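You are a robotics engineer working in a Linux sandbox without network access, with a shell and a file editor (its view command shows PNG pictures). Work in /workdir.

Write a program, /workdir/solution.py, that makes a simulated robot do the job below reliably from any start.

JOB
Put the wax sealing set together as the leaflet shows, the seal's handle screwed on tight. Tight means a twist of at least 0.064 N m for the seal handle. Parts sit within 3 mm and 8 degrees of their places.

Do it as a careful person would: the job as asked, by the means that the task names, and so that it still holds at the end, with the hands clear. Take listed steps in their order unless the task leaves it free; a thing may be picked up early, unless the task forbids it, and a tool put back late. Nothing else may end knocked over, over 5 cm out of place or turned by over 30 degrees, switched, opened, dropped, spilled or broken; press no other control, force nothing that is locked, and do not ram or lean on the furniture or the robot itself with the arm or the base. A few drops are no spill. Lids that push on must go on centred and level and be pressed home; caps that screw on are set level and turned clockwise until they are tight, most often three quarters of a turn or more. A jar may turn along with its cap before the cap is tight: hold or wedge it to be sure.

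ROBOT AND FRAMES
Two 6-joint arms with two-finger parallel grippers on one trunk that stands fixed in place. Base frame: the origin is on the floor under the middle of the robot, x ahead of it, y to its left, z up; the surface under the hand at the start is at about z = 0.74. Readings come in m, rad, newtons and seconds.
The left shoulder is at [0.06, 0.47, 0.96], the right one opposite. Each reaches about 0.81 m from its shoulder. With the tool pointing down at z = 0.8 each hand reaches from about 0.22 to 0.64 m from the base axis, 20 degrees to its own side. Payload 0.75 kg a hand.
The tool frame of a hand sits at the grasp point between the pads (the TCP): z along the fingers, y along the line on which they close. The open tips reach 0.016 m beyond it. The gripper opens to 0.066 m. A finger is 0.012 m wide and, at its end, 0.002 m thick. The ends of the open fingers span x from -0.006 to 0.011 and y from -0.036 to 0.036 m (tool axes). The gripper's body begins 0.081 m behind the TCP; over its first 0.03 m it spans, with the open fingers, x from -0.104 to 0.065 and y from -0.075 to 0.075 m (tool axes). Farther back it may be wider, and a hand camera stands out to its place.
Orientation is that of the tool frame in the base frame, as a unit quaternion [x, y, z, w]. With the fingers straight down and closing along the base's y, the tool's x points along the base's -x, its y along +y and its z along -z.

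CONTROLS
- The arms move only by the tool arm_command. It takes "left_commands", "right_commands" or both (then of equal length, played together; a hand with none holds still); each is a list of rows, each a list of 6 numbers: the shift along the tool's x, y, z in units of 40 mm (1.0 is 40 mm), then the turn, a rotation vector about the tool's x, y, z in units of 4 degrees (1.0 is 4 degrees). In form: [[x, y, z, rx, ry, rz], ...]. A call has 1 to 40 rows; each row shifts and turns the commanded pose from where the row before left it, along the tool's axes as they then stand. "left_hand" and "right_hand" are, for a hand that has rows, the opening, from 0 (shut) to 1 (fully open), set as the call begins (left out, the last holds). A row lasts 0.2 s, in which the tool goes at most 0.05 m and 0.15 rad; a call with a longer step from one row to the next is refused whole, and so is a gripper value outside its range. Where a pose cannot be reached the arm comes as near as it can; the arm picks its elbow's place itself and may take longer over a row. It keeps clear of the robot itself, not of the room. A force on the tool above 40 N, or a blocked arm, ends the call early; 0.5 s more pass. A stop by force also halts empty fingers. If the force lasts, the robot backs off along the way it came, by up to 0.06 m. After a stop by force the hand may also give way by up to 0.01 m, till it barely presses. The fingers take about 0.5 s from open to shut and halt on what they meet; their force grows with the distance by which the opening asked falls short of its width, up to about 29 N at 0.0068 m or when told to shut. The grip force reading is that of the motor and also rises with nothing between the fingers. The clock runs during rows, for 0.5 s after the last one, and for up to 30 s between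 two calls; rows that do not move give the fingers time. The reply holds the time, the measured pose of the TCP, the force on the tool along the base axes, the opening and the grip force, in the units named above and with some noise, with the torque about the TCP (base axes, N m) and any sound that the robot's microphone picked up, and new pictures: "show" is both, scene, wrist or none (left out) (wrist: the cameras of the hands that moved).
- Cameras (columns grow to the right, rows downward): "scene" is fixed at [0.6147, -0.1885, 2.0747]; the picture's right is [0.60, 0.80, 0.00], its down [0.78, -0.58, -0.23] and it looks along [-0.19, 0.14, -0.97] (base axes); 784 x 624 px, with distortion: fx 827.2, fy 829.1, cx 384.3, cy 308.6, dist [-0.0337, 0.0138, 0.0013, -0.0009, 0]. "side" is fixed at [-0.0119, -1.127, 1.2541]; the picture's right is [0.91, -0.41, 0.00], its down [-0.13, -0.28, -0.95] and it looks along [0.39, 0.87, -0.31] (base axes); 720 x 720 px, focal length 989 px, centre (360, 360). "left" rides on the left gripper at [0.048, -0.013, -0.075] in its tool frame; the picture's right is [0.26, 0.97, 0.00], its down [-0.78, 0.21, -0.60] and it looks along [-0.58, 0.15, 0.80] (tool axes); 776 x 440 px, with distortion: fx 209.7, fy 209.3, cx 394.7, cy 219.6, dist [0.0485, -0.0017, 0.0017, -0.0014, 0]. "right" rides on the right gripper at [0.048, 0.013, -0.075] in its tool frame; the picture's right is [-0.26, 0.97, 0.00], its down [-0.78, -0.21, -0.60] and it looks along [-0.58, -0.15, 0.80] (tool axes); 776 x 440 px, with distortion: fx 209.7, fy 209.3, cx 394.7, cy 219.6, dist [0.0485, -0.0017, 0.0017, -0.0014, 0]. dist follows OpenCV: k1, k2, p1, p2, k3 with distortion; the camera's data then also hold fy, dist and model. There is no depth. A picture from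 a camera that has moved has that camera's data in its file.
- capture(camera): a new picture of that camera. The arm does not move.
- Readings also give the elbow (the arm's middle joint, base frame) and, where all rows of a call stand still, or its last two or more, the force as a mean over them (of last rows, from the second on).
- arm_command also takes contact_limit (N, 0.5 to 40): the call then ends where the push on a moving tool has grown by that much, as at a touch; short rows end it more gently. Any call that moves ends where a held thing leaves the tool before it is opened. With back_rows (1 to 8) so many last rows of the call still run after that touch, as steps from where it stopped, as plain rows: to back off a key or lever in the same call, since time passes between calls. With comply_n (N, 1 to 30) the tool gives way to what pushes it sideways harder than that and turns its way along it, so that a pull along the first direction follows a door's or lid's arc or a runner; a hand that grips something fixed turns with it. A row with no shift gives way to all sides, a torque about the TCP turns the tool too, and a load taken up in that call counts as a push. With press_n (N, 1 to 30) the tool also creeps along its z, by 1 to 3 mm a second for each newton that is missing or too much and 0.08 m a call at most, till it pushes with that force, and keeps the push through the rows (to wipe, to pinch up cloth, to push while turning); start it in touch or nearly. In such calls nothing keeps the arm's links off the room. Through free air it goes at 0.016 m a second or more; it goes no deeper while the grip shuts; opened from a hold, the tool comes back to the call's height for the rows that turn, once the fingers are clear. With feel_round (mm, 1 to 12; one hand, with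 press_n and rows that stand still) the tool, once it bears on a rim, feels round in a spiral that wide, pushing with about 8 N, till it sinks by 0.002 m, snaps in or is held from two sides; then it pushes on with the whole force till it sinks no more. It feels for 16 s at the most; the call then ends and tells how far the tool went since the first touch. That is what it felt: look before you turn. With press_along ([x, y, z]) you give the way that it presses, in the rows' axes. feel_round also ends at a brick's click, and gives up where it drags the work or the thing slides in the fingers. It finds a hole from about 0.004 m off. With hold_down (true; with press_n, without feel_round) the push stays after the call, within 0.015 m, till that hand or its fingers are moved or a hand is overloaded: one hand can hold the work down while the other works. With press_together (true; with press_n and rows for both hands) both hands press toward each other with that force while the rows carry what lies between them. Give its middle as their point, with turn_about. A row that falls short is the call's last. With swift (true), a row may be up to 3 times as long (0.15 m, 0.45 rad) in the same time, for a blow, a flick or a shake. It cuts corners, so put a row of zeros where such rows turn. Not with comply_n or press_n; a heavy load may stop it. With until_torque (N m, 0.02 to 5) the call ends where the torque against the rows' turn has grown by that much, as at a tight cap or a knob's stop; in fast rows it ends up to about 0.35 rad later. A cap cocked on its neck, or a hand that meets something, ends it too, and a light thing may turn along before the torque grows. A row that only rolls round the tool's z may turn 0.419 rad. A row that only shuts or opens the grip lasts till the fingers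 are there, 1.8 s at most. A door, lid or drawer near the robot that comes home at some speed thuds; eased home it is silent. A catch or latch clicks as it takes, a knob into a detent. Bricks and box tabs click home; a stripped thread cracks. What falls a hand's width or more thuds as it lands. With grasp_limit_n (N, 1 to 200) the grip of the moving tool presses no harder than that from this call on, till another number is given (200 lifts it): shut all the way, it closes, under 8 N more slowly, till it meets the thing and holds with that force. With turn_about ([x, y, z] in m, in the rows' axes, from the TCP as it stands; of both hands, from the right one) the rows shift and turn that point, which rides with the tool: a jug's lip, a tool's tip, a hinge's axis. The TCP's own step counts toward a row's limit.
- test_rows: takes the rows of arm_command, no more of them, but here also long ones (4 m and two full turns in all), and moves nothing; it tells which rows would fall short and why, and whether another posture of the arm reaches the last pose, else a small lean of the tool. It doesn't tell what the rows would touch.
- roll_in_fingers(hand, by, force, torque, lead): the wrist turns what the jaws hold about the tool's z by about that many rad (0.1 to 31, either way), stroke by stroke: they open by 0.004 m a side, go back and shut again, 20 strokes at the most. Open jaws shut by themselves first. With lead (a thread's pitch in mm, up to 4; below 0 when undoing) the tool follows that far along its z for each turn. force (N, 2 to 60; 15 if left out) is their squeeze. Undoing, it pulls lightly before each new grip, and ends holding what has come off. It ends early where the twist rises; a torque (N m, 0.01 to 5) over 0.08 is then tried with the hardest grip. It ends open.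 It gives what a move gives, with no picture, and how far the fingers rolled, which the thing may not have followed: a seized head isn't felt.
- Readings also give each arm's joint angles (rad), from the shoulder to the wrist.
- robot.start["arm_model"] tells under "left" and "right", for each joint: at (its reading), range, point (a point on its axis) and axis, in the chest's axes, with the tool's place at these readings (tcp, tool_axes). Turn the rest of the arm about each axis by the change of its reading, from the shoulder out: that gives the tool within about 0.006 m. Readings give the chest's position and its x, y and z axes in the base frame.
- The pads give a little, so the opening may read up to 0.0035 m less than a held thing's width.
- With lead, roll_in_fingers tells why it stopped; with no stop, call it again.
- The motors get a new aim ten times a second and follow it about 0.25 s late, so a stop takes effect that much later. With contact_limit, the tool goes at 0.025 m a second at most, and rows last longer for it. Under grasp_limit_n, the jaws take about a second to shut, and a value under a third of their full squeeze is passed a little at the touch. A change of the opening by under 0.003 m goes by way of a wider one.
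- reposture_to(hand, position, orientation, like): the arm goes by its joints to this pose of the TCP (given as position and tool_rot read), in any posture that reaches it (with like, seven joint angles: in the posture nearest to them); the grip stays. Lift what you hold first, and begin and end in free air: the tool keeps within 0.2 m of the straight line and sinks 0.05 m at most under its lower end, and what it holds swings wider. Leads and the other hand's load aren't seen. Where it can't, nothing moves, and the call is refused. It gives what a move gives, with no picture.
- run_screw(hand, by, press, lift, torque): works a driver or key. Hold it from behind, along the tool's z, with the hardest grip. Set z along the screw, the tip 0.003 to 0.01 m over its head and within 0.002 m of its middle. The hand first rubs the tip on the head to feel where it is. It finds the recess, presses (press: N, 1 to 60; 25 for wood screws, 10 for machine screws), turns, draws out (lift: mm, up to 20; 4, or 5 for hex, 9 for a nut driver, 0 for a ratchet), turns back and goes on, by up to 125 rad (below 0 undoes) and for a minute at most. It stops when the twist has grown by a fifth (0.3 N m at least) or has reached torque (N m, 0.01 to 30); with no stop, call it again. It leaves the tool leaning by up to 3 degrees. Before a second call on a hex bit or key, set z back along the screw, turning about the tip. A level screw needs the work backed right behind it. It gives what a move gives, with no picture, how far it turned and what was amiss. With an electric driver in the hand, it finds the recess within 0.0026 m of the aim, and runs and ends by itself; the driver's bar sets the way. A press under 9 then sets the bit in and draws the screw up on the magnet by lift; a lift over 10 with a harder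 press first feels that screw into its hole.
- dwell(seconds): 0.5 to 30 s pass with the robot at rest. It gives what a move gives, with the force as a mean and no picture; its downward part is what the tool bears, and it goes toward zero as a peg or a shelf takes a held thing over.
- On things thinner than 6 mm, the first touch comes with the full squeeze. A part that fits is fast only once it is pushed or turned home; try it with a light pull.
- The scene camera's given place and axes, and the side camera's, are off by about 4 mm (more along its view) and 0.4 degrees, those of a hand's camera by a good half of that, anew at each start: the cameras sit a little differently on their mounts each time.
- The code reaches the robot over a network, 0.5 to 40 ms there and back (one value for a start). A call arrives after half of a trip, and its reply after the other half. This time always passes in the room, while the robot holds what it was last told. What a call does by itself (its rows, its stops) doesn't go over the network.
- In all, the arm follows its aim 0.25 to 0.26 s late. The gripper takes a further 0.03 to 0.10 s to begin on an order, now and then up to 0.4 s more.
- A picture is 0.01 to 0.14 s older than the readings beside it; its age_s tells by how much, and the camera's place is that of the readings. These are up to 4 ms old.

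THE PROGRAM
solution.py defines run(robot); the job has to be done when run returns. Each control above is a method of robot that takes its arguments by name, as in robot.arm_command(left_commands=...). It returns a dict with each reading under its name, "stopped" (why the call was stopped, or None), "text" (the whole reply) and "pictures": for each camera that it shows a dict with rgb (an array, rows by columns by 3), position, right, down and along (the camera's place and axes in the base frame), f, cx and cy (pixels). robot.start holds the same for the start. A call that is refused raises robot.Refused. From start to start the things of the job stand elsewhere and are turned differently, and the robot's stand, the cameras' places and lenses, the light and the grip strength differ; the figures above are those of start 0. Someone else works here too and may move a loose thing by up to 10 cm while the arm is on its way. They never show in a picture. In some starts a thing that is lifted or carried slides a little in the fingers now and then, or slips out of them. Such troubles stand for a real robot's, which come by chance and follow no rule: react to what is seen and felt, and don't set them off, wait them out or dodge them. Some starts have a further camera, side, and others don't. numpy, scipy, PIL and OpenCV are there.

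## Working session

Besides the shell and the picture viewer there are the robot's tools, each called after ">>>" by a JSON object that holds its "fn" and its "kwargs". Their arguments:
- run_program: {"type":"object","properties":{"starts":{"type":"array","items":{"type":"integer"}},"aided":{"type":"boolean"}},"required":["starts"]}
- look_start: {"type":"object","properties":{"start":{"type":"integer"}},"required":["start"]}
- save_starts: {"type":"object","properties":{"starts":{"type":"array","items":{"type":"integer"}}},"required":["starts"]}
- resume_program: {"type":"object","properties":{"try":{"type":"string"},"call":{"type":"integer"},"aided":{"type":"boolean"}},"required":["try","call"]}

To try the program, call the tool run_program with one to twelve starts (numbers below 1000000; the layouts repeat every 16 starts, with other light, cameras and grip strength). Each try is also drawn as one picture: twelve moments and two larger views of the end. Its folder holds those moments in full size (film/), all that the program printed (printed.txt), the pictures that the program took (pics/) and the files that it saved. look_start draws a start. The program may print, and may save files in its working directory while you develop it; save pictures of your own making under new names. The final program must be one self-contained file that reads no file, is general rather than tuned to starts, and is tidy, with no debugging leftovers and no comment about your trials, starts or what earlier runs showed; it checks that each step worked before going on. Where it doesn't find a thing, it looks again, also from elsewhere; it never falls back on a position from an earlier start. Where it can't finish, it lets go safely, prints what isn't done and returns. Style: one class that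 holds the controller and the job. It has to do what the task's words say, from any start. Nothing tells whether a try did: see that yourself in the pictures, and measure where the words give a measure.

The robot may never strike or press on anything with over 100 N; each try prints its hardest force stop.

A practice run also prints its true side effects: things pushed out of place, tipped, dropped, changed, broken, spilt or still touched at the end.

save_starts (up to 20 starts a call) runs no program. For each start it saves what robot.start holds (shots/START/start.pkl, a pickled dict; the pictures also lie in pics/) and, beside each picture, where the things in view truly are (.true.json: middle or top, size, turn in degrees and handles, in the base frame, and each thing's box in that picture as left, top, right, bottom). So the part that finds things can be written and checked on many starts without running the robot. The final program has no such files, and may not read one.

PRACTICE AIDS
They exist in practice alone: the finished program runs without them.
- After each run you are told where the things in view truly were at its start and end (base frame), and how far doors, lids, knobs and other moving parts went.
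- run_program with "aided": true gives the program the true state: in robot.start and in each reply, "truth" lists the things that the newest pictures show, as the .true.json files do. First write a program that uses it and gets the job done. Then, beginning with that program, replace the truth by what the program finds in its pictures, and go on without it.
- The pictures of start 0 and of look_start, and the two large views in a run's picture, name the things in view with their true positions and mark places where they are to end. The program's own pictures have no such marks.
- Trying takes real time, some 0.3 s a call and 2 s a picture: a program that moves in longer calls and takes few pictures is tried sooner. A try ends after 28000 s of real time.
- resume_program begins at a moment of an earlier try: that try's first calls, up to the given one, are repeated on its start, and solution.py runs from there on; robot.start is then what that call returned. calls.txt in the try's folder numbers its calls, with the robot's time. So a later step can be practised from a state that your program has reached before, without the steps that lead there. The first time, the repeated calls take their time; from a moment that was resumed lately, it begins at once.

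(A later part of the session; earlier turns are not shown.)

>>> {"fn": "run_program", "kwargs": {"starts": [200,201,202,203,204,205,206,207,208,209,210,211], "aided": false}}

```text
start 200: the program ran to its end; ended at 879 s after 675 calls; force stops 0; side effects: none; picture: runs/038_start200/film.png
truly, at the start (base frame, m): sealing set board middle [0.49, -0.105, 0.747], turned -106.0 degrees; tealight middle [0.484, 0.145, 0.747], turned 52.0 degrees; stove pillar middle [0.347, 0.055, 0.773], turned -83.0 degrees; stove pillar middle [0.352, 0.01, 0.773], turned -83.0 degrees; stove pillar middle [0.358, -0.036, 0.773], turned -83.0 degrees; stove ring middle [0.481, -0.27, 0.745], turned 0.0 degrees; melting spoon middle [0.377, -0.218, 0.748], turned -98.0 degrees; square seal head middle [0.4, 0.122, 0.75], turned -52.0 degrees; seal handle middle [0.546, 0.116, 0.773], turned 60.0 degrees; pillar rack middle [0.355, -0.013, 0.746], turned -83.0 degrees; letter-m type block middle [0.426, 0.28, 0.752], turned -87.0 degrees; letter-u type block middle [0.511, 0.285, 0.752], turned -94.0 degrees; letter-t type block middle [0.411, 0.36, 0.752], turned -85.0 degrees; maple washi roll middle [0.306, -0.504, 0.755], turned -90.0 degrees; daisy washi roll middle [0.379, -0.504, 0.747], turned -90.0 degrees; sealing set leaflet middle [0.69, -0.091, 0.873], turned -93.0 degrees
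truly, at the end (base frame, m): sealing set board middle [0.489, -0.104, 0.747], turned -107.0 degrees; tealight middle [0.5, -0.07, 0.759], turned -40.0 degrees; stove pillar middle [0.53, -0.079, 0.775], turned -107.0 degrees; stove pillar middle [0.493, -0.04, 0.775], turned -98.0 degrees; stove pillar middle [0.477, -0.09, 0.775], turned -92.0 degrees; stove ring middle [0.5, -0.07, 0.801], turned 12.0 degrees; melting spoon middle [0.467, -0.094, 0.805], turned -142.0 degrees; square seal head middle [0.473, -0.156, 0.761], turned -20.0 degrees; seal handle middle [0.473, -0.156, 0.797], turned 37.0 degrees; maple washi roll middle [0.306, -0.504, 0.755], turned -90.0 degrees; locking wedge middle [0.361, 0.5, 0.75], turned -10.0 degrees; letter-w type block middle [0.376, 0.433, 0.752], turned -86.0 degrees; daisy washi roll middle [0.379, -0.504, 0.747], turned -90.0 degrees; spotted washi roll middle [0.306, -0.577, 0.747], turned -90.0 degrees; letter-v type block middle [0.431, 0.495, 0.752], turned -95.0 degrees; letter-t type block middle [0.411, 0.36, 0.752], turned -85.0 degrees
The set is together and the handle is tight.

start 201: the program ran to its end; ended at 1003 s after 786 calls; force stops 0; side effects: none; picture: runs/038_start201/film.png
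truly, at the start (base frame, m): sealing set board middle [0.542, 0.114, 0.747], turned 96.0 degrees; tealight middle [0.557, 0.313, 0.747], turned -15.0 degrees; stove pillar middle [0.431, 0.219, 0.773], turned -94.0 degrees; stove pillar middle [0.428, 0.173, 0.773], turned -94.0 degrees; stove pillar middle [0.425, 0.127, 0.773], turned -94.0 degrees; stove ring middle [0.579, -0.068, 0.745], turned -12.0 degrees; melting spoon middle [0.398, -0.093, 0.748], turned -94.0 degrees; square seal head middle [0.496, -0.085, 0.75], turned 76.0 degrees; seal handle middle [0.46, -0.017, 0.773], turned 81.0 degrees; pillar rack middle [0.426, 0.15, 0.746], turned -94.0 degrees; letter-m type block middle [0.476, 0.38, 0.752], turned -87.0 degrees; letter-u type block middle [0.561, 0.385, 0.752], turned -94.0 degrees; letter-t type block middle [0.461, 0.46, 0.752], turned -85.0 degrees; letter-w type block middle [0.426, 0.533, 0.752], turned -86.0 degrees; maple washi roll middle [0.356, -0.404, 0.755], turned -90.0 degrees; daisy washi roll middle [0.429, -0.404, 0.747], turned -90.0 degrees
truly, at the end (base frame, m): sealing set board middle [0.544, 0.112, 0.747], turned 95.0 degrees; tealight middle [0.548, 0.076, 0.759], turned -96.0 degrees; stove pillar middle [0.517, 0.073, 0.775], turned -145.0 degrees; stove pillar middle [0.566, 0.051, 0.775], turned -21.0 degrees; stove pillar middle [0.561, 0.104, 0.775], turned -50.0 degrees; stove ring middle [0.548, 0.076, 0.801], turned -25.0 degrees; melting spoon middle [0.567, 0.11, 0.805], turned 60.0 degrees; square seal head middle [0.539, 0.166, 0.761], turned 2.0 degrees; seal handle middle [0.539, 0.166, 0.797], turned 95.0 degrees; maple washi roll middle [0.356, -0.404, 0.755], turned -90.0 degrees; spotted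 washi roll middle [0.356, -0.477, 0.747], turned -90.0 degrees; striped washi roll middle [0.356, -0.55, 0.747], turned -90.0 degrees; maple washi roll middle [0.429, -0.477, 0.747], turned -90.0 degrees; daisy washi roll middle [0.429, -0.404, 0.747], turned -90.0 degrees; letter-w type block middle [0.426, 0.533, 0.752], turned -86.0 degrees; fern washi roll middle [0.429, -0.55, 0.747], turned -90.0 degrees
Step failed: the tealight does not reach its place as it is held
The set is together and the handle is tight.

start 202: the program ran to its end; ended at 837 s after 637 calls; force stops 0; side effects: none; picture: runs/038_start202/film.png
truly, at the start (base frame, m): sealing set board middle [0.501, 0.007, 0.747], turned 98.0 degrees; tealight middle [0.537, 0.204, 0.747], turned 133.0 degrees; stove pillar middle [0.394, 0.151, 0.773], turned -90.0 degrees; stove pillar middle [0.393, 0.105, 0.773], turned -90.0 degrees; stove pillar middle [0.393, 0.059, 0.773], turned -90.0 degrees; stove ring middle [0.49, -0.186, 0.745], turned -171.0 degrees; melting spoon middle [0.383, -0.165, 0.748], turned -103.0 degrees; square seal head middle [0.375, 0.282, 0.75], turned -27.0 degrees; seal handle middle [0.382, -0.055, 0.773], turned 41.0 degrees; letter-m type block middle [0.426, 0.33, 0.752], turned -87.0 degrees; letter-u type block middle [0.511, 0.335, 0.752], turned -94.0 degrees; pillar rack middle [0.393, 0.082, 0.746], turned -90.0 degrees; letter-t type block middle [0.411, 0.41, 0.752], turned -85.0 degrees; letter-w type block middle [0.376, 0.483, 0.752], turned -86.0 degrees; type holder middle [0.516, 0.505, 0.753], turned -90.0 degrees; letter-v type block middle [0.431, 0.545, 0.752], turned -95.0 degrees
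truly, at the end (base frame, m): sealing set board middle [0.5, 0.006, 0.747], turned 96.0 degrees; tealight middle [0.505, -0.03, 0.759], turned 91.0 degrees; stove pillar middle [0.474, -0.034, 0.775], turned -154.0 degrees; stove pillar middle [0.523, -0.055, 0.775], turned -114.0 degrees; stove pillar middle [0.517, -0.001, 0.775], turned -112.0 degrees; stove ring middle [0.505, -0.03, 0.801], turned -143.0 degrees; melting spoon middle [0.523, 0.005, 0.805], turned 62.0 degrees; square seal head middle [0.494, 0.059, 0.761], turned 3.0 degrees; seal handle middle [0.494, 0.059, 0.797], turned 57.0 degrees; maple washi roll middle [0.306, -0.454, 0.755], turned -90.0 degrees; spotted washi roll middle [0.306, -0.527, 0.747], turned -90.0 degrees; daisy washi roll middle [0.379, -0.454, 0.747], turned -90.0 degrees; letter-t type block middle [0.411, 0.41, 0.752], turned -85.0 degrees; maple washi roll middle [0.379, -0.527, 0.747], turned -90.0 degrees; striped washi roll middle [0.306, -0.6, 0.747], turned -90.0 degrees; fern washi roll middle [0.379, -0.6, 0.747], turned -90.0 degrees
The set is together and the handle is tight.

start 203: the program ran to its end; ended at 906 s after 711 calls; force stops 0; side effects: none; picture: runs/038_start203/film.png
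truly, at the start (base frame, m): sealing set board middle [0.513, -0.009, 0.747], turned 93.0 degrees; tealight middle [0.559, 0.192, 0.747], turned -72.0 degrees; stove pillar middle [0.408, 0.151, 0.773], turned -92.0 degrees; stove pillar middle [0.406, 0.105, 0.773], turned -92.0 degrees; stove pillar middle [0.404, 0.059, 0.773], turned -92.0 degrees; stove ring middle [0.527, -0.19, 0.745], turned 112.0 degrees; melting spoon middle [0.377, -0.16, 0.748], turned -115.0 degrees; square seal head middle [0.409, -0.257, 0.75], turned 169.0 degrees; seal handle middle [0.34, 0.039, 0.773], turned -110.0 degrees; pillar rack middle [0.405, 0.082, 0.746], turned -92.0 degrees; letter-m type block middle [0.426, 0.33, 0.752], turned -87.0 degrees; letter-u type block middle [0.511, 0.335, 0.752], turned -94.0 degrees; letter-t type block middle [0.411, 0.41, 0.752], turned -85.0 degrees; maple washi roll middle [0.306, -0.454, 0.755], turned -90.0 degrees; daisy washi roll middle [0.379, -0.454, 0.747], turned -90.0 degrees; letter-w type block middle [0.376, 0.483, 0.752], turned -86.0 degrees
truly, at the end (base frame, m): sealing set board middle [0.514, -0.006, 0.747], turned 92.0 degrees; tealight middle [0.516, -0.042, 0.759], turned -52.0 degrees; stove pillar middle [0.532, -0.068, 0.775], turned -74.0 degrees; stove pillar middle [0.53, -0.014, 0.775], turned -101.0 degrees; stove pillar middle [0.485, -0.042, 0.775], turned -100.0 degrees; stove ring middle [0.515, -0.041, 0.801], turned 92.0 degrees; melting spoon middle [0.536, -0.008, 0.805], turned 58.0 degrees; square seal head middle [0.512, 0.048, 0.761], turned -91.0 degrees; seal handle middle [0.512, 0.048, 0.797], turned -90.0 degrees; maple washi roll middle [0.306, -0.454, 0.755], turned -90.0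 degrees; spotted washi roll middle [0.306, -0.527, 0.747], turned -90.0 degrees; letter-w type block middle [0.376, 0.483, 0.752], turned -86.0 degrees; daisy washi roll middle [0.379, -0.454, 0.747], turned -90.0 degrees; locking wedge middle [0.361, 0.55, 0.75], turned -10.0 degrees; maple washi roll middle [0.379, -0.527, 0.747], turned -90.0 degrees; letter-t type block middle [0.411, 0.41, 0.752], turned -85.0 degrees
The set is together and the handle is tight.

start 204: the program ran to its end; ended at 996 s after 742 calls; force stops 0; side effects: none; picture: runs/038_start204/film.png
truly, at the start (base frame, m): sealing set board middle [0.551, 0.059, 0.747], turned -107.0 degrees; tealight middle [0.527, 0.223, 0.747], turned -20.0 degrees; stove pillar middle [0.418, 0.155, 0.773], turned -90.0 degrees; stove pillar middle [0.418, 0.109, 0.773], turned -90.0 degrees; stove pillar middle [0.418, 0.063, 0.773], turned -90.0 degrees; stove ring middle [0.558, -0.23, 0.745], turned 9.0 degrees; melting spoon middle [0.436, -0.14, 0.748], turned -71.0 degrees; square seal head middle [0.419, 0.23, 0.75], turned -89.0 degrees; seal handle middle [0.461, 0.234, 0.773], turned -4.0 degrees; letter-m type block middle [0.476, 0.33, 0.752], turned -87.0 degrees; pillar rack middle [0.418, 0.086, 0.746], turned -90.0 degrees; letter-t type block middle [0.461, 0.41, 0.752], turned -85.0 degrees; letter-u type block middle [0.561, 0.335, 0.752], turned -94.0 degrees; letter-w type block middle [0.426, 0.483, 0.752], turned -86.0 degrees; locking wedge middle [0.411, 0.55, 0.75], turned -10.0 degrees; maple washi roll middle [0.356, -0.454, 0.755], turned -90.0 degrees
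truly, at the end (base frame, m): sealing set board middle [0.552, 0.06, 0.747], turned -108.0 degrees; tealight middle [0.562, 0.094, 0.759], turned -31.0 degrees; stove pillar middle [0.557, 0.124, 0.775], turned -78.0 degrees; stove pillar middle [0.54, 0.073, 0.775], turned -78.0 degrees; stove pillar middle [0.593, 0.084, 0.775], turned -62.0 degrees; stove ring middle [0.564, 0.094, 0.801], turned 12.0 degrees; melting spoon middle [0.532, 0.07, 0.805], turned -143.0 degrees; square seal head middle [0.535, 0.008, 0.761], turned -111.0 degrees; seal handle middle [0.535, 0.008, 0.797], turned 38.0 degrees; maple washi roll middle [0.356, -0.454, 0.755], turned -90.0 degrees; spotted washi roll middle [0.356, -0.527, 0.747], turned -90.0 degrees; daisy washi roll middle [0.429, -0.454, 0.747], turned -90.0 degrees; letter-w type block middle [0.426, 0.483, 0.752], turned -86.0 degrees; striped washi roll middle [0.356, -0.6, 0.747], turned -90.0 degrees; locking wedge middle [0.411, 0.55, 0.75], turned -10.0 degrees; maple washi roll middle [0.429, -0.527, 0.747], turned -90.0 degrees
The set is together and the handle is tight.

start 205: the program ran to its end; ended at 1085 s after 894 calls; force stops 0; side effects: none; picture: runs/038_start205/film.png
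truly, at the start (base frame, m): sealing set board middle [0.583, 0.018, 0.747], turned -90.0 degrees; tealight middle [0.544, 0.156, 0.747], turned -156.0 degrees; stove pillar middle [0.452, 0.159, 0.773], turned -106.0 degrees; stove pillar middle [0.44, 0.115, 0.773], turned -106.0 degrees; stove pillar middle [0.427, 0.071, 0.773], turned -106.0 degrees; stove ring middle [0.551, -0.151, 0.745], turned -92.0 degrees; melting spoon middle [0.46, -0.162, 0.748], turned -85.0 degrees; square seal head middle [0.49, -0.054, 0.75], turned -76.0 degrees; seal handle middle [0.493, 0.268, 0.773], turned -172.0 degrees; pillar rack middle [0.433, 0.093, 0.746], turned -106.0 degrees; letter-m type block middle [0.476, 0.38, 0.752], turned -87.0 degrees
truly, at the end (base frame, m): sealing set board middle [0.585, 0.02, 0.747], turned -92.0 degrees; tealight middle [0.586, 0.055, 0.759], turned -162.0 degrees; stove pillar middle [0.617, 0.055, 0.775], turned 164.0 degrees; stove pillar middle [0.57, 0.029, 0.775], turned -150.0 degrees; stove pillar middle [0.571, 0.083, 0.775], turned -105.0 degrees; stove ring middle [0.586, 0.056, 0.801], turned -91.0 degrees; melting spoon middle [0.563, 0.024, 0.805], turned -129.0 degrees; square seal head middle [0.584, -0.034, 0.761], turned -94.0 degrees; seal handle middle [0.584, -0.034, 0.797], turned 150.0 degrees; maple washi roll middle [0.356, -0.404, 0.755], turned -90.0 degrees; spotted washi roll middle [0.356, -0.477, 0.747], turned -90.0 degrees; striped washi roll middle [0.356, -0.55, 0.747], turned -90.0 degrees; maple washi roll middle [0.429, -0.477, 0.747], turned -90.0 degrees; letter-w type block middle [0.426, 0.533, 0.752], turned -86.0 degrees; daisy washi roll middle [0.429, -0.404, 0.747], turned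 -90.0 degrees; letter-t type block middle [0.461, 0.46, 0.752], turned -85.0 degrees
The set is together and the handle is tight.

start 206: the program ran to its end; ended at 1791 s after 1062 calls; force stops 0; side effects: none; picture: runs/038_start206/film.png
truly, at the start (base frame, m): sealing set board middle [0.568, -0.005, 0.747], turned -94.0 degrees; tealight middle [0.593, 0.194, 0.747], turned -37.0 degrees; stove pillar middle [0.449, 0.151, 0.773], turned -88.0 degrees; stove pillar middle [0.451, 0.105, 0.773], turned -88.0 degrees; stove pillar middle [0.452, 0.059, 0.773], turned -88.0 degrees; stove ring middle [0.552, -0.214, 0.745], turned 89.0 degrees; melting spoon middle [0.448, -0.135, 0.748], turned -73.0 degrees; square seal head middle [0.371, -0.073, 0.75], turned -51.0 degrees; seal handle middle [0.4, 0.248, 0.773], turned 70.0 degrees; letter-m type block middle [0.476, 0.33, 0.752], turned -87.0 degrees; pillar rack middle [0.451, 0.082, 0.746], turned -88.0 degrees; letter-t type block middle [0.461, 0.41, 0.752], turned -85.0 degrees; letter-u type block middle [0.561, 0.335, 0.752], turned -94.0 degrees; letter-w type block middle [0.426, 0.483, 0.752], turned -86.0 degrees; locking wedge middle [0.411, 0.55, 0.75], turned -10.0 degrees; letter-v type block middle [0.481, 0.545, 0.752], turned -95.0 degrees
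truly, at the end (base frame, m): sealing set board middle [0.568, -0.005, 0.747], turned -95.0 degrees; tealight middle [0.571, 0.031, 0.759], turned -42.0 degrees; stove pillar middle [0.554, 0.005, 0.775], turned -50.0 degrees; stove pillar middle [0.559, 0.059, 0.775], turned -67.0 degrees; stove pillar middle [0.603, 0.028, 0.775], turned -35.0 degrees; stove ring middle [0.572, 0.031, 0.801], turned -155.0 degrees; melting spoon middle [0.546, 0.0, 0.805], turned -133.0 degrees; square seal head middle [0.584, -0.06, 0.767], turned 175.0 degrees; seal handle middle [0.619, -0.063, 0.759], turned 99.0 degrees; maple washi roll middle [0.356, -0.454, 0.755], turned -90.0 degrees; spotted washi roll middle [0.356, -0.527, 0.747], turned -90.0 degrees; daisy washi roll middle [0.429, -0.454, 0.747], turned -90.0 degrees; letter-w type block middle [0.426, 0.483, 0.752], turned -86.0 degrees; striped washi roll middle [0.356, -0.6, 0.747], turned -90.0 degrees; locking wedge middle [0.411, 0.55, 0.75], turned -10.0 degrees; maple washi roll middle [0.429, -0.527, 0.747], turned -90.0 degrees
Step failed: stopped in row 10 (right hand): the held thing left the tool; the commanded pose is now the measured one
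Step failed: stopped in row 1 (right hand): the held thing left the tool; the commanded pose is now the measured one
Step failed: out of the hands' reach: handle
Step failed: not where it should be: head
Step failed: out of the hands' reach: head
Step failed: out of the hands' reach: head
Step failed: cannot find: head
Step failed: cannot find: head
Step failed: cannot find: head
Step failed: cannot find: head
Not done: head, handle, tightening the handle

start 207: the program ran to its end; ended at 951 s after 705 calls; force stops 0; side effects: none; picture: runs/038_start207/film.png
truly, at the start (base frame, m): sealing set board middle [0.506, -0.06, 0.747], turned -84.0 degrees; tealight middle [0.505, 0.115, 0.747], turned -136.0 degrees; stove pillar middle [0.367, 0.095, 0.773], turned -78.0 degrees; stove pillar middle [0.376, 0.05, 0.773], turned -78.0 degrees; stove pillar middle [0.386, 0.005, 0.773], turned -78.0 degrees; stove ring middle [0.517, -0.236, 0.745], turned -168.0 degrees; melting spoon middle [0.356, -0.201, 0.748], turned -97.0 degrees; square seal head middle [0.571, 0.228, 0.75], turned -52.0 degrees; seal handle middle [0.418, -0.235, 0.773], turned 20.0 degrees; pillar rack middle [0.381, 0.027, 0.746], turned -78.0 degrees; starry washi roll middle [0.452, -0.454, 0.747], turned -90.0 degrees; daisy washi roll middle [0.379, -0.454, 0.747], turned -90.0 degrees; maple washi roll middle [0.306, -0.454, 0.755], turned -90.0 degrees; sealing set leaflet middle [0.696, -0.031, 0.873], turned -90.0 degrees; starry washi roll middle [0.452, -0.527, 0.747], turned -90.0 degrees; maple washi roll middle [0.379, -0.527, 0.747], turned -90.0 degrees
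truly, at the end (base frame, m): sealing set board middle [0.504, -0.06, 0.747], turned -85.0 degrees; tealight middle [0.501, -0.024, 0.759], turned -137.0 degrees; stove pillar middle [0.483, 0.001, 0.775], turned -70.0 degrees; stove pillar middle [0.488, -0.052, 0.775], turned -73.0 degrees; stove pillar middle [0.532, -0.021, 0.775], turned -85.0 degrees; stove ring middle [0.501, -0.024, 0.801], turned -84.0 degrees; melting spoon middle [0.482, -0.058, 0.805], turned -120.0 degrees; square seal head middle [0.509, -0.114, 0.761], turned -88.0 degrees; seal handle middle [0.509, -0.114, 0.797], turned 10.0 degrees; maple washi roll middle [0.306, -0.454, 0.755], turned -90.0 degrees; spotted washi roll middle [0.306, -0.527, 0.747], turned -90.0 degrees; letter-w type block middle [0.376, 0.483, 0.752], turned -86.0 degrees; locking wedge middle [0.361, 0.55, 0.75], turned -10.0 degrees; daisy washi roll middle [0.379, -0.454, 0.747], turned -90.0 degrees; letter-t type block middle [0.411, 0.41, 0.752], turned -85.0 degrees; maple washi roll middle [0.379, -0.527, 0.747], turned -90.0 degrees
Step failed: not where it should be: ring
The set is together and the handle is tight.

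start 208: the program ran to its end; ended at 801 s after 636 calls; force stops 0; side effects: none; picture: runs/038_start208/film.png
truly, at the start (base frame, m): sealing set board middle [0.515, 0.005, 0.747], turned -78.0 degrees; tealight middle [0.521, 0.21, 0.747], turned 20.0 degrees; stove pillar middle [0.377, 0.136, 0.773], turned -79.0 degrees; stove pillar middle [0.386, 0.091, 0.773], turned -79.0 degrees; stove pillar middle [0.395, 0.046, 0.773], turned -79.0 degrees; stove ring middle [0.514, -0.255, 0.745], turned 140.0 degrees; melting spoon middle [0.347, -0.108, 0.748], turned -88.0 degrees; square seal head middle [0.457, -0.146, 0.75], turned -77.0 degrees; seal handle middle [0.512, -0.135, 0.773], turned -162.0 degrees; pillar rack middle [0.39, 0.068, 0.746], turned -79.0 degrees; letter-m type block middle [0.426, 0.33, 0.752], turned -87.0 degrees; letter-u type block middle [0.511, 0.335, 0.752], turned -94.0 degrees; letter-t type block middle [0.411, 0.41, 0.752], turned -85.0 degrees; sealing set leaflet middle [0.699, -0.029, 0.873], turned -90.0 degrees; letter-w type block middle [0.376, 0.483, 0.752], turned -86.0 degrees
truly, at the end (base frame, m): sealing set board middle [0.52, 0.002, 0.747], turned -85.0 degrees; tealight middle [0.516, 0.038, 0.759], turned -6.0 degrees; stove pillar middle [0.498, 0.063, 0.775], turned -84.0 degrees; stove pillar middle [0.503, 0.01, 0.775], turned -83.0 degrees; stove pillar middle [0.547, 0.041, 0.775], turned -83.0 degrees; stove ring middle [0.516, 0.037, 0.801], turned 36.0 degrees; melting spoon middle [0.495, 0.003, 0.805], turned -119.0 degrees; square seal head middle [0.525, -0.051, 0.761], turned -88.0 degrees; seal handle middle [0.525, -0.051, 0.797], turned -164.0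 degrees; maple washi roll middle [0.306, -0.454, 0.755], turned -90.0 degrees; letter-w type block middle [0.376, 0.483, 0.752], turned -86.0 degrees; spotted washi roll middle [0.306, -0.527, 0.747], turned -90.0 degrees; locking wedge middle [0.361, 0.55, 0.75], turned -10.0 degrees; daisy washi roll middle [0.379, -0.454, 0.747], turned -90.0 degrees; letter-t type block middle [0.411, 0.41, 0.752], turned -85.0 degrees; maple washi roll middle [0.379, -0.527, 0.747], turned -90.0 degrees
The set is together and the handle is tight.

start 209: the program ran to its end; ended at 925 s after 701 calls; force stops 0; side effects: none; picture: runs/038_start209/film.png
truly, at the start (base frame, m): sealing set board middle [0.516, -0.025, 0.747], turned -90.0 degrees; tealight middle [0.474, 0.135, 0.747], turned -58.0 degrees; stove pillar middle [0.384, 0.191, 0.773], turned -81.0 degrees; stove pillar middle [0.391, 0.146, 0.773], turned -81.0 degrees; stove pillar middle [0.398, 0.1, 0.773], turned -81.0 degrees; stove ring middle [0.525, -0.198, 0.745], turned -72.0 degrees; melting spoon middle [0.358, -0.158, 0.748], turned -80.0 degrees; square seal head middle [0.429, -0.224, 0.75], turned 173.0 degrees; seal handle middle [0.33, -0.021, 0.773], turned 37.0 degrees; pillar rack middle [0.394, 0.123, 0.746], turned -81.0 degrees; letter-m type block middle [0.426, 0.33, 0.752], turned -87.0 degrees; letter-u type block middle [0.511, 0.335, 0.752], turned -94.0 degrees; letter-t type block middle [0.411, 0.41, 0.752], turned -85.0 degrees; letter-w type block middle [0.376, 0.483, 0.752], turned -86.0 degrees; sealing set leaflet middle [0.695, -0.025, 0.873], turned -90.0 degrees; type holder middle [0.516, 0.505, 0.753], turned -90.0 degrees
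truly, at the end (base frame, m): sealing set board middle [0.525, -0.028, 0.747], turned -98.0 degrees; tealight middle [0.529, 0.008, 0.759], turned -70.0 degrees; stove pillar middle [0.56, 0.004, 0.775], turned -6.0 degrees; stove pillar middle [0.518, 0.037, 0.775], turned -84.0 degrees; stove pillar middle [0.51, -0.017, 0.775], turned -90.0 degrees; stove ring middle [0.529, 0.008, 0.801], turned -97.0 degrees; melting spoon middle [0.502, -0.02, 0.805], turned -132.0 degrees; square seal head middle [0.518, -0.081, 0.761], turned -101.0 degrees; seal handle middle [0.518, -0.081, 0.797], turned 3.0 degrees; maple washi roll middle [0.306, -0.454, 0.755], turned -90.0 degrees; spotted washi roll middle [0.306, -0.527, 0.747], turned -90.0 degrees; daisy washi roll middle [0.379, -0.454, 0.747], turned -90.0 degrees; letter-w type block middle [0.376, 0.483, 0.752], turned -86.0 degrees; maple washi roll middle [0.379, -0.527, 0.747], turned -90.0 degrees; striped washi roll middle [0.306, -0.6, 0.747], turned -90.0 degrees; locking wedge middle [0.361, 0.55, 0.75], turned -10.0 degrees
Step failed: not where it should be: ring
The set is together and the handle is tight.

start 210: the program ran to its end; ended at 978 s after 710 calls; force stops 0; side effects: none; picture: runs/038_start210/film.png
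truly, at the start (base frame, m): sealing set board middle [0.509, -0.031, 0.747], turned -87.0 degrees; tealight middle [0.523, 0.11, 0.747], turned 34.0 degrees; stove pillar middle [0.341, 0.156, 0.773], turned -90.0 degrees; stove pillar middle [0.342, 0.11, 0.773], turned -90.0 degrees; stove pillar middle [0.342, 0.064, 0.773], turned -90.0 degrees; stove ring middle [0.524, -0.198, 0.745], turned -144.0 degrees; melting spoon middle [0.382, -0.176, 0.748], turned -110.0 degrees; square seal head middle [0.384, -0.067, 0.75], turned -164.0 degrees; seal handle middle [0.483, 0.187, 0.773], turned 101.0 degrees; pillar rack middle [0.342, 0.087, 0.746], turned -90.0 degrees; letter-m type block middle [0.426, 0.33, 0.752], turned -87.0 degrees; letter-u type block middle [0.511, 0.335, 0.752], turned -94.0 degrees; letter-t type block middle [0.411, 0.41, 0.752], turned -85.0 degrees; maple washi roll middle [0.306, -0.454, 0.755], turned -90.0 degrees; daisy washi roll middle [0.379, -0.454, 0.747], turned -90.0 degrees; sealing set leaflet middle [0.695, -0.025, 0.873], turned -90.0 degrees
truly, at the end (base frame, m): sealing set board middle [0.511, -0.028, 0.747], turned -88.0 degrees; tealight middle [0.509, 0.007, 0.759], turned 20.0 degrees; stove pillar middle [0.493, 0.034, 0.775], turned -101.0 degrees; stove pillar middle [0.495, -0.019, 0.775], turned -102.0 degrees; stove pillar middle [0.54, 0.01, 0.775], turned 66.0 degrees; stove ring middle [0.509, 0.008, 0.801], turned -88.0 degrees; melting spoon middle [0.488, -0.025, 0.805], turned -122.0 degrees; square seal head middle [0.513, -0.082, 0.761], turned -91.0 degrees; seal handle middle [0.513, -0.082, 0.797], turned 67.0 degrees; maple washi roll middle [0.306, -0.454, 0.755], turned -90.0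 degrees; spotted washi roll middle [0.306, -0.527, 0.747], turned -90.0 degrees; letter-w type block middle [0.376, 0.483, 0.752], turned -86.0 degrees; daisy washi roll middle [0.379, -0.454, 0.747], turned -90.0 degrees; maple washi roll middle [0.379, -0.527, 0.747], turned -90.0 degrees; striped washi roll middle [0.306, -0.6, 0.747], turned -90.0 degrees; letter-t type block middle [0.411, 0.41, 0.752], turned -85.0 degrees
Step failed: stopped in row 2 (left hand): the held thing left the tool; the commanded pose is now the measured one
The set is together and the handle is tight.

start 211: the program ran to its end; ended at 873 s after 672 calls; force stops 0; side effects: none; picture: runs/038_start211/film.png
truly, at the start (base frame, m): sealing set board middle [0.481, -0.012, 0.747], turned -91.0 degrees; tealight middle [0.514, 0.221, 0.747], turned 50.0 degrees; stove pillar middle [0.376, 0.168, 0.773], turned -94.0 degrees; stove pillar middle [0.373, 0.122, 0.773], turned -94.0 degrees; stove pillar middle [0.37, 0.076, 0.773], turned -94.0 degrees; stove ring middle [0.526, -0.19, 0.745], turned -70.0 degrees; melting spoon middle [0.353, -0.206, 0.748], turned -86.0 degrees; square seal head middle [0.439, -0.139, 0.75], turned 122.0 degrees; seal handle middle [0.369, 0.239, 0.773], turned 117.0 degrees; pillar rack middle [0.372, 0.099, 0.746], turned -94.0 degrees; letter-m type block middle [0.426, 0.33, 0.752], turned -87.0 degrees
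truly, at the end (base frame, m): sealing set board middle [0.48, -0.012, 0.747], turned -92.0 degrees; tealight middle [0.482, 0.023, 0.759], turned 30.0 degrees; stove pillar middle [0.468, 0.051, 0.775], turned -92.0 degrees; stove pillar middle [0.465, -0.002, 0.775], turned -91.0 degrees; stove pillar middle [0.513, 0.023, 0.775], turned -92.0 degrees; stove ring middle [0.482, 0.024, 0.801], turned -93.0 degrees; melting spoon middle [0.457, -0.007, 0.805], turned -127.0 degrees; square seal head middle [0.478, -0.066, 0.761], turned 175.0 degrees; seal handle middle [0.478, -0.066, 0.797], turned 69.0 degrees; maple washi roll middle [0.306, -0.454, 0.755], turned -90.0 degrees; spotted washi roll middle [0.306, -0.527, 0.747], turned -90.0 degrees; letter-w type block middle [0.376, 0.483, 0.752], turned -86.0 degrees; locking wedge middle [0.361, 0.55, 0.75], turned -10.0 degrees; daisy washi roll middle [0.379, -0.454, 0.747], turned -90.0 degrees; letter-t type block middle [0.411, 0.41, 0.752], turned -85.0 degrees; maple washi roll middle [0.379, -0.527, 0.747], turned -90.0 degrees
The set is together and the handle is tight.
```

View /workdir/runs/038_start206/film.png

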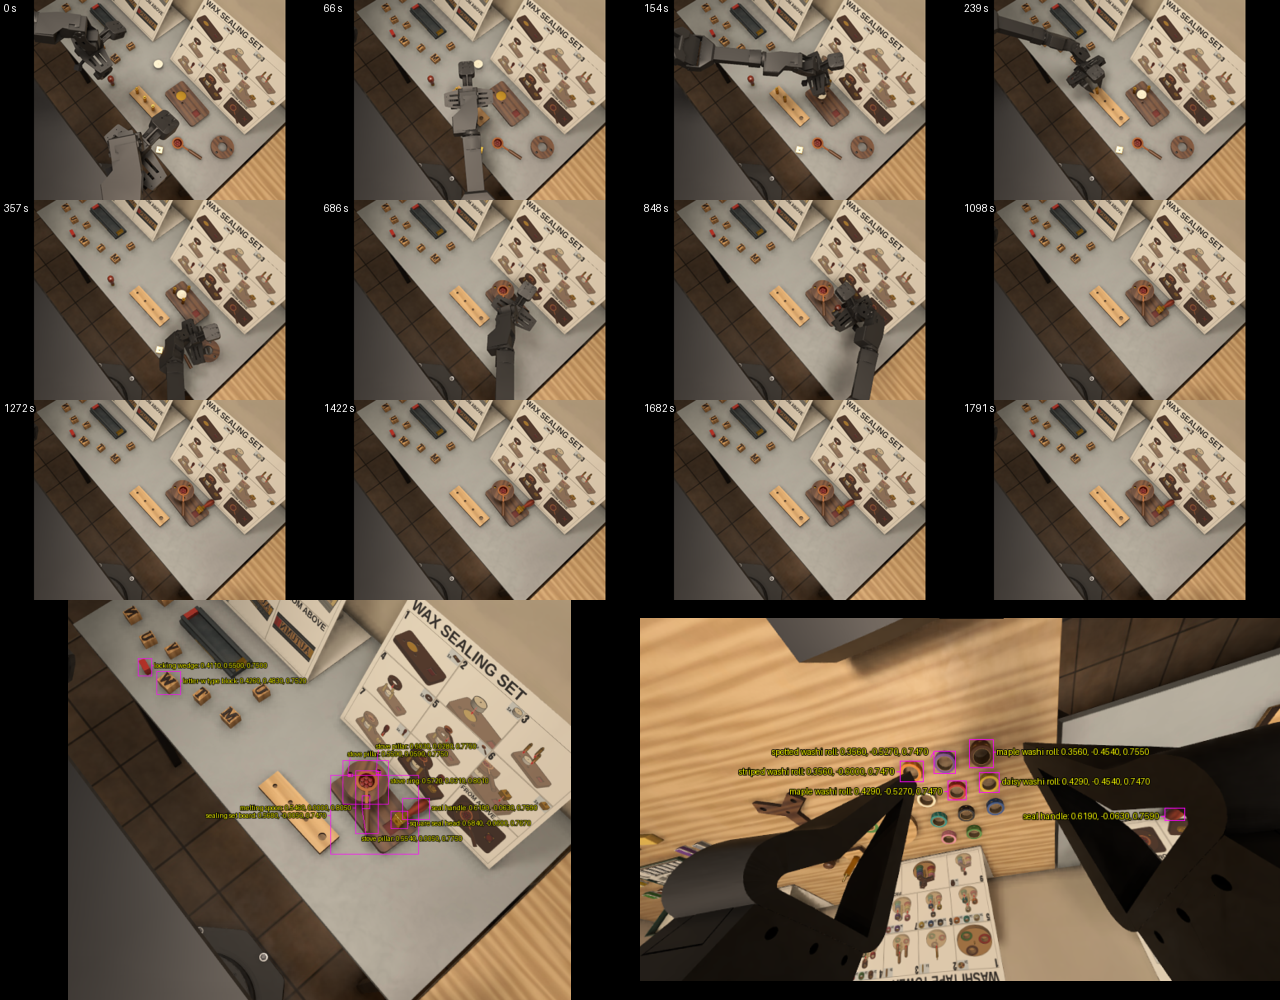

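View /workdir/runs/038_start209/film.png

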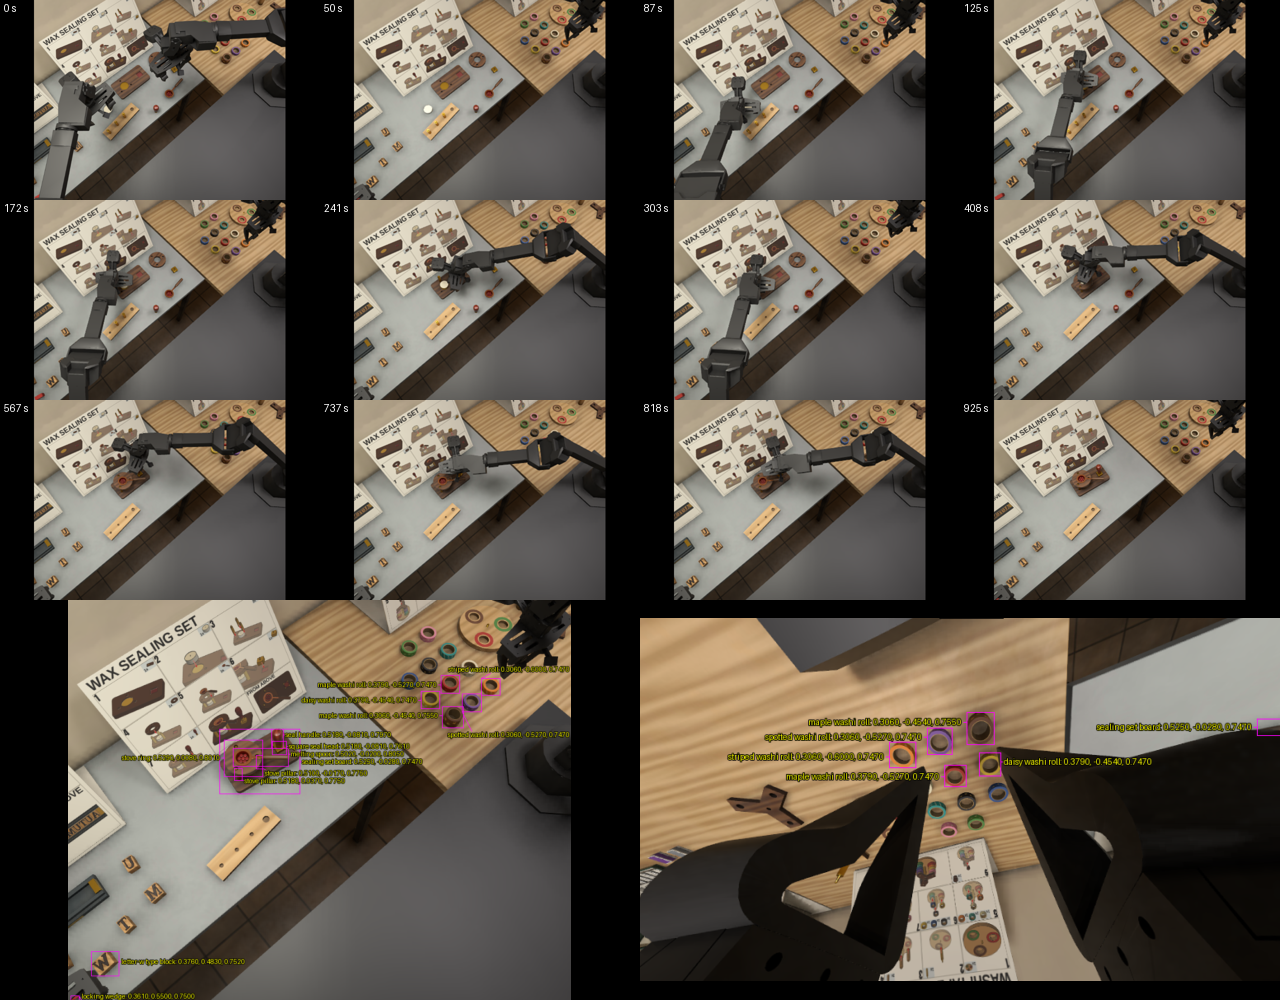

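```bash
cd /workdir; cp solution.py old/solution_038.py; ls runs/038_start206 runs/038_start206/pics | head -30; ls runs/038_start206/pics | wc -l; grep -n "held thing" runs/038_start206/calls.txt | head; head -3 runs/038_start206/calls.txt | cut -c1-400; wc -l src/*
```

```text
runs/038_start206:
calls.txt
film
film.png
pics
printed.txt
solution.py

runs/038_start206/pics:
000_left.json
000_left.png
000_right.json
000_right.png
000_scene.json
000_scene.png
000_side.json
000_side.png
006_scene.json
006_scene.png
011_left.json
011_left.png
015_left.json
015_left.png
023_right.json
023_right.png
027_right.json
027_right.png
035_left.json
035_left.png
038_left.json
346
1 5.6 s arm_command
2 13.1 s arm_command
3 14.1 s dwell
  552 src/a_geo.py
  121 src/a_scene.py
  265 src/b_belief.py
  192 src/c_move.py
  171 src/d_find.py
  210 src/e_hand.py
  201 src/f_job.py
 1712 total
```

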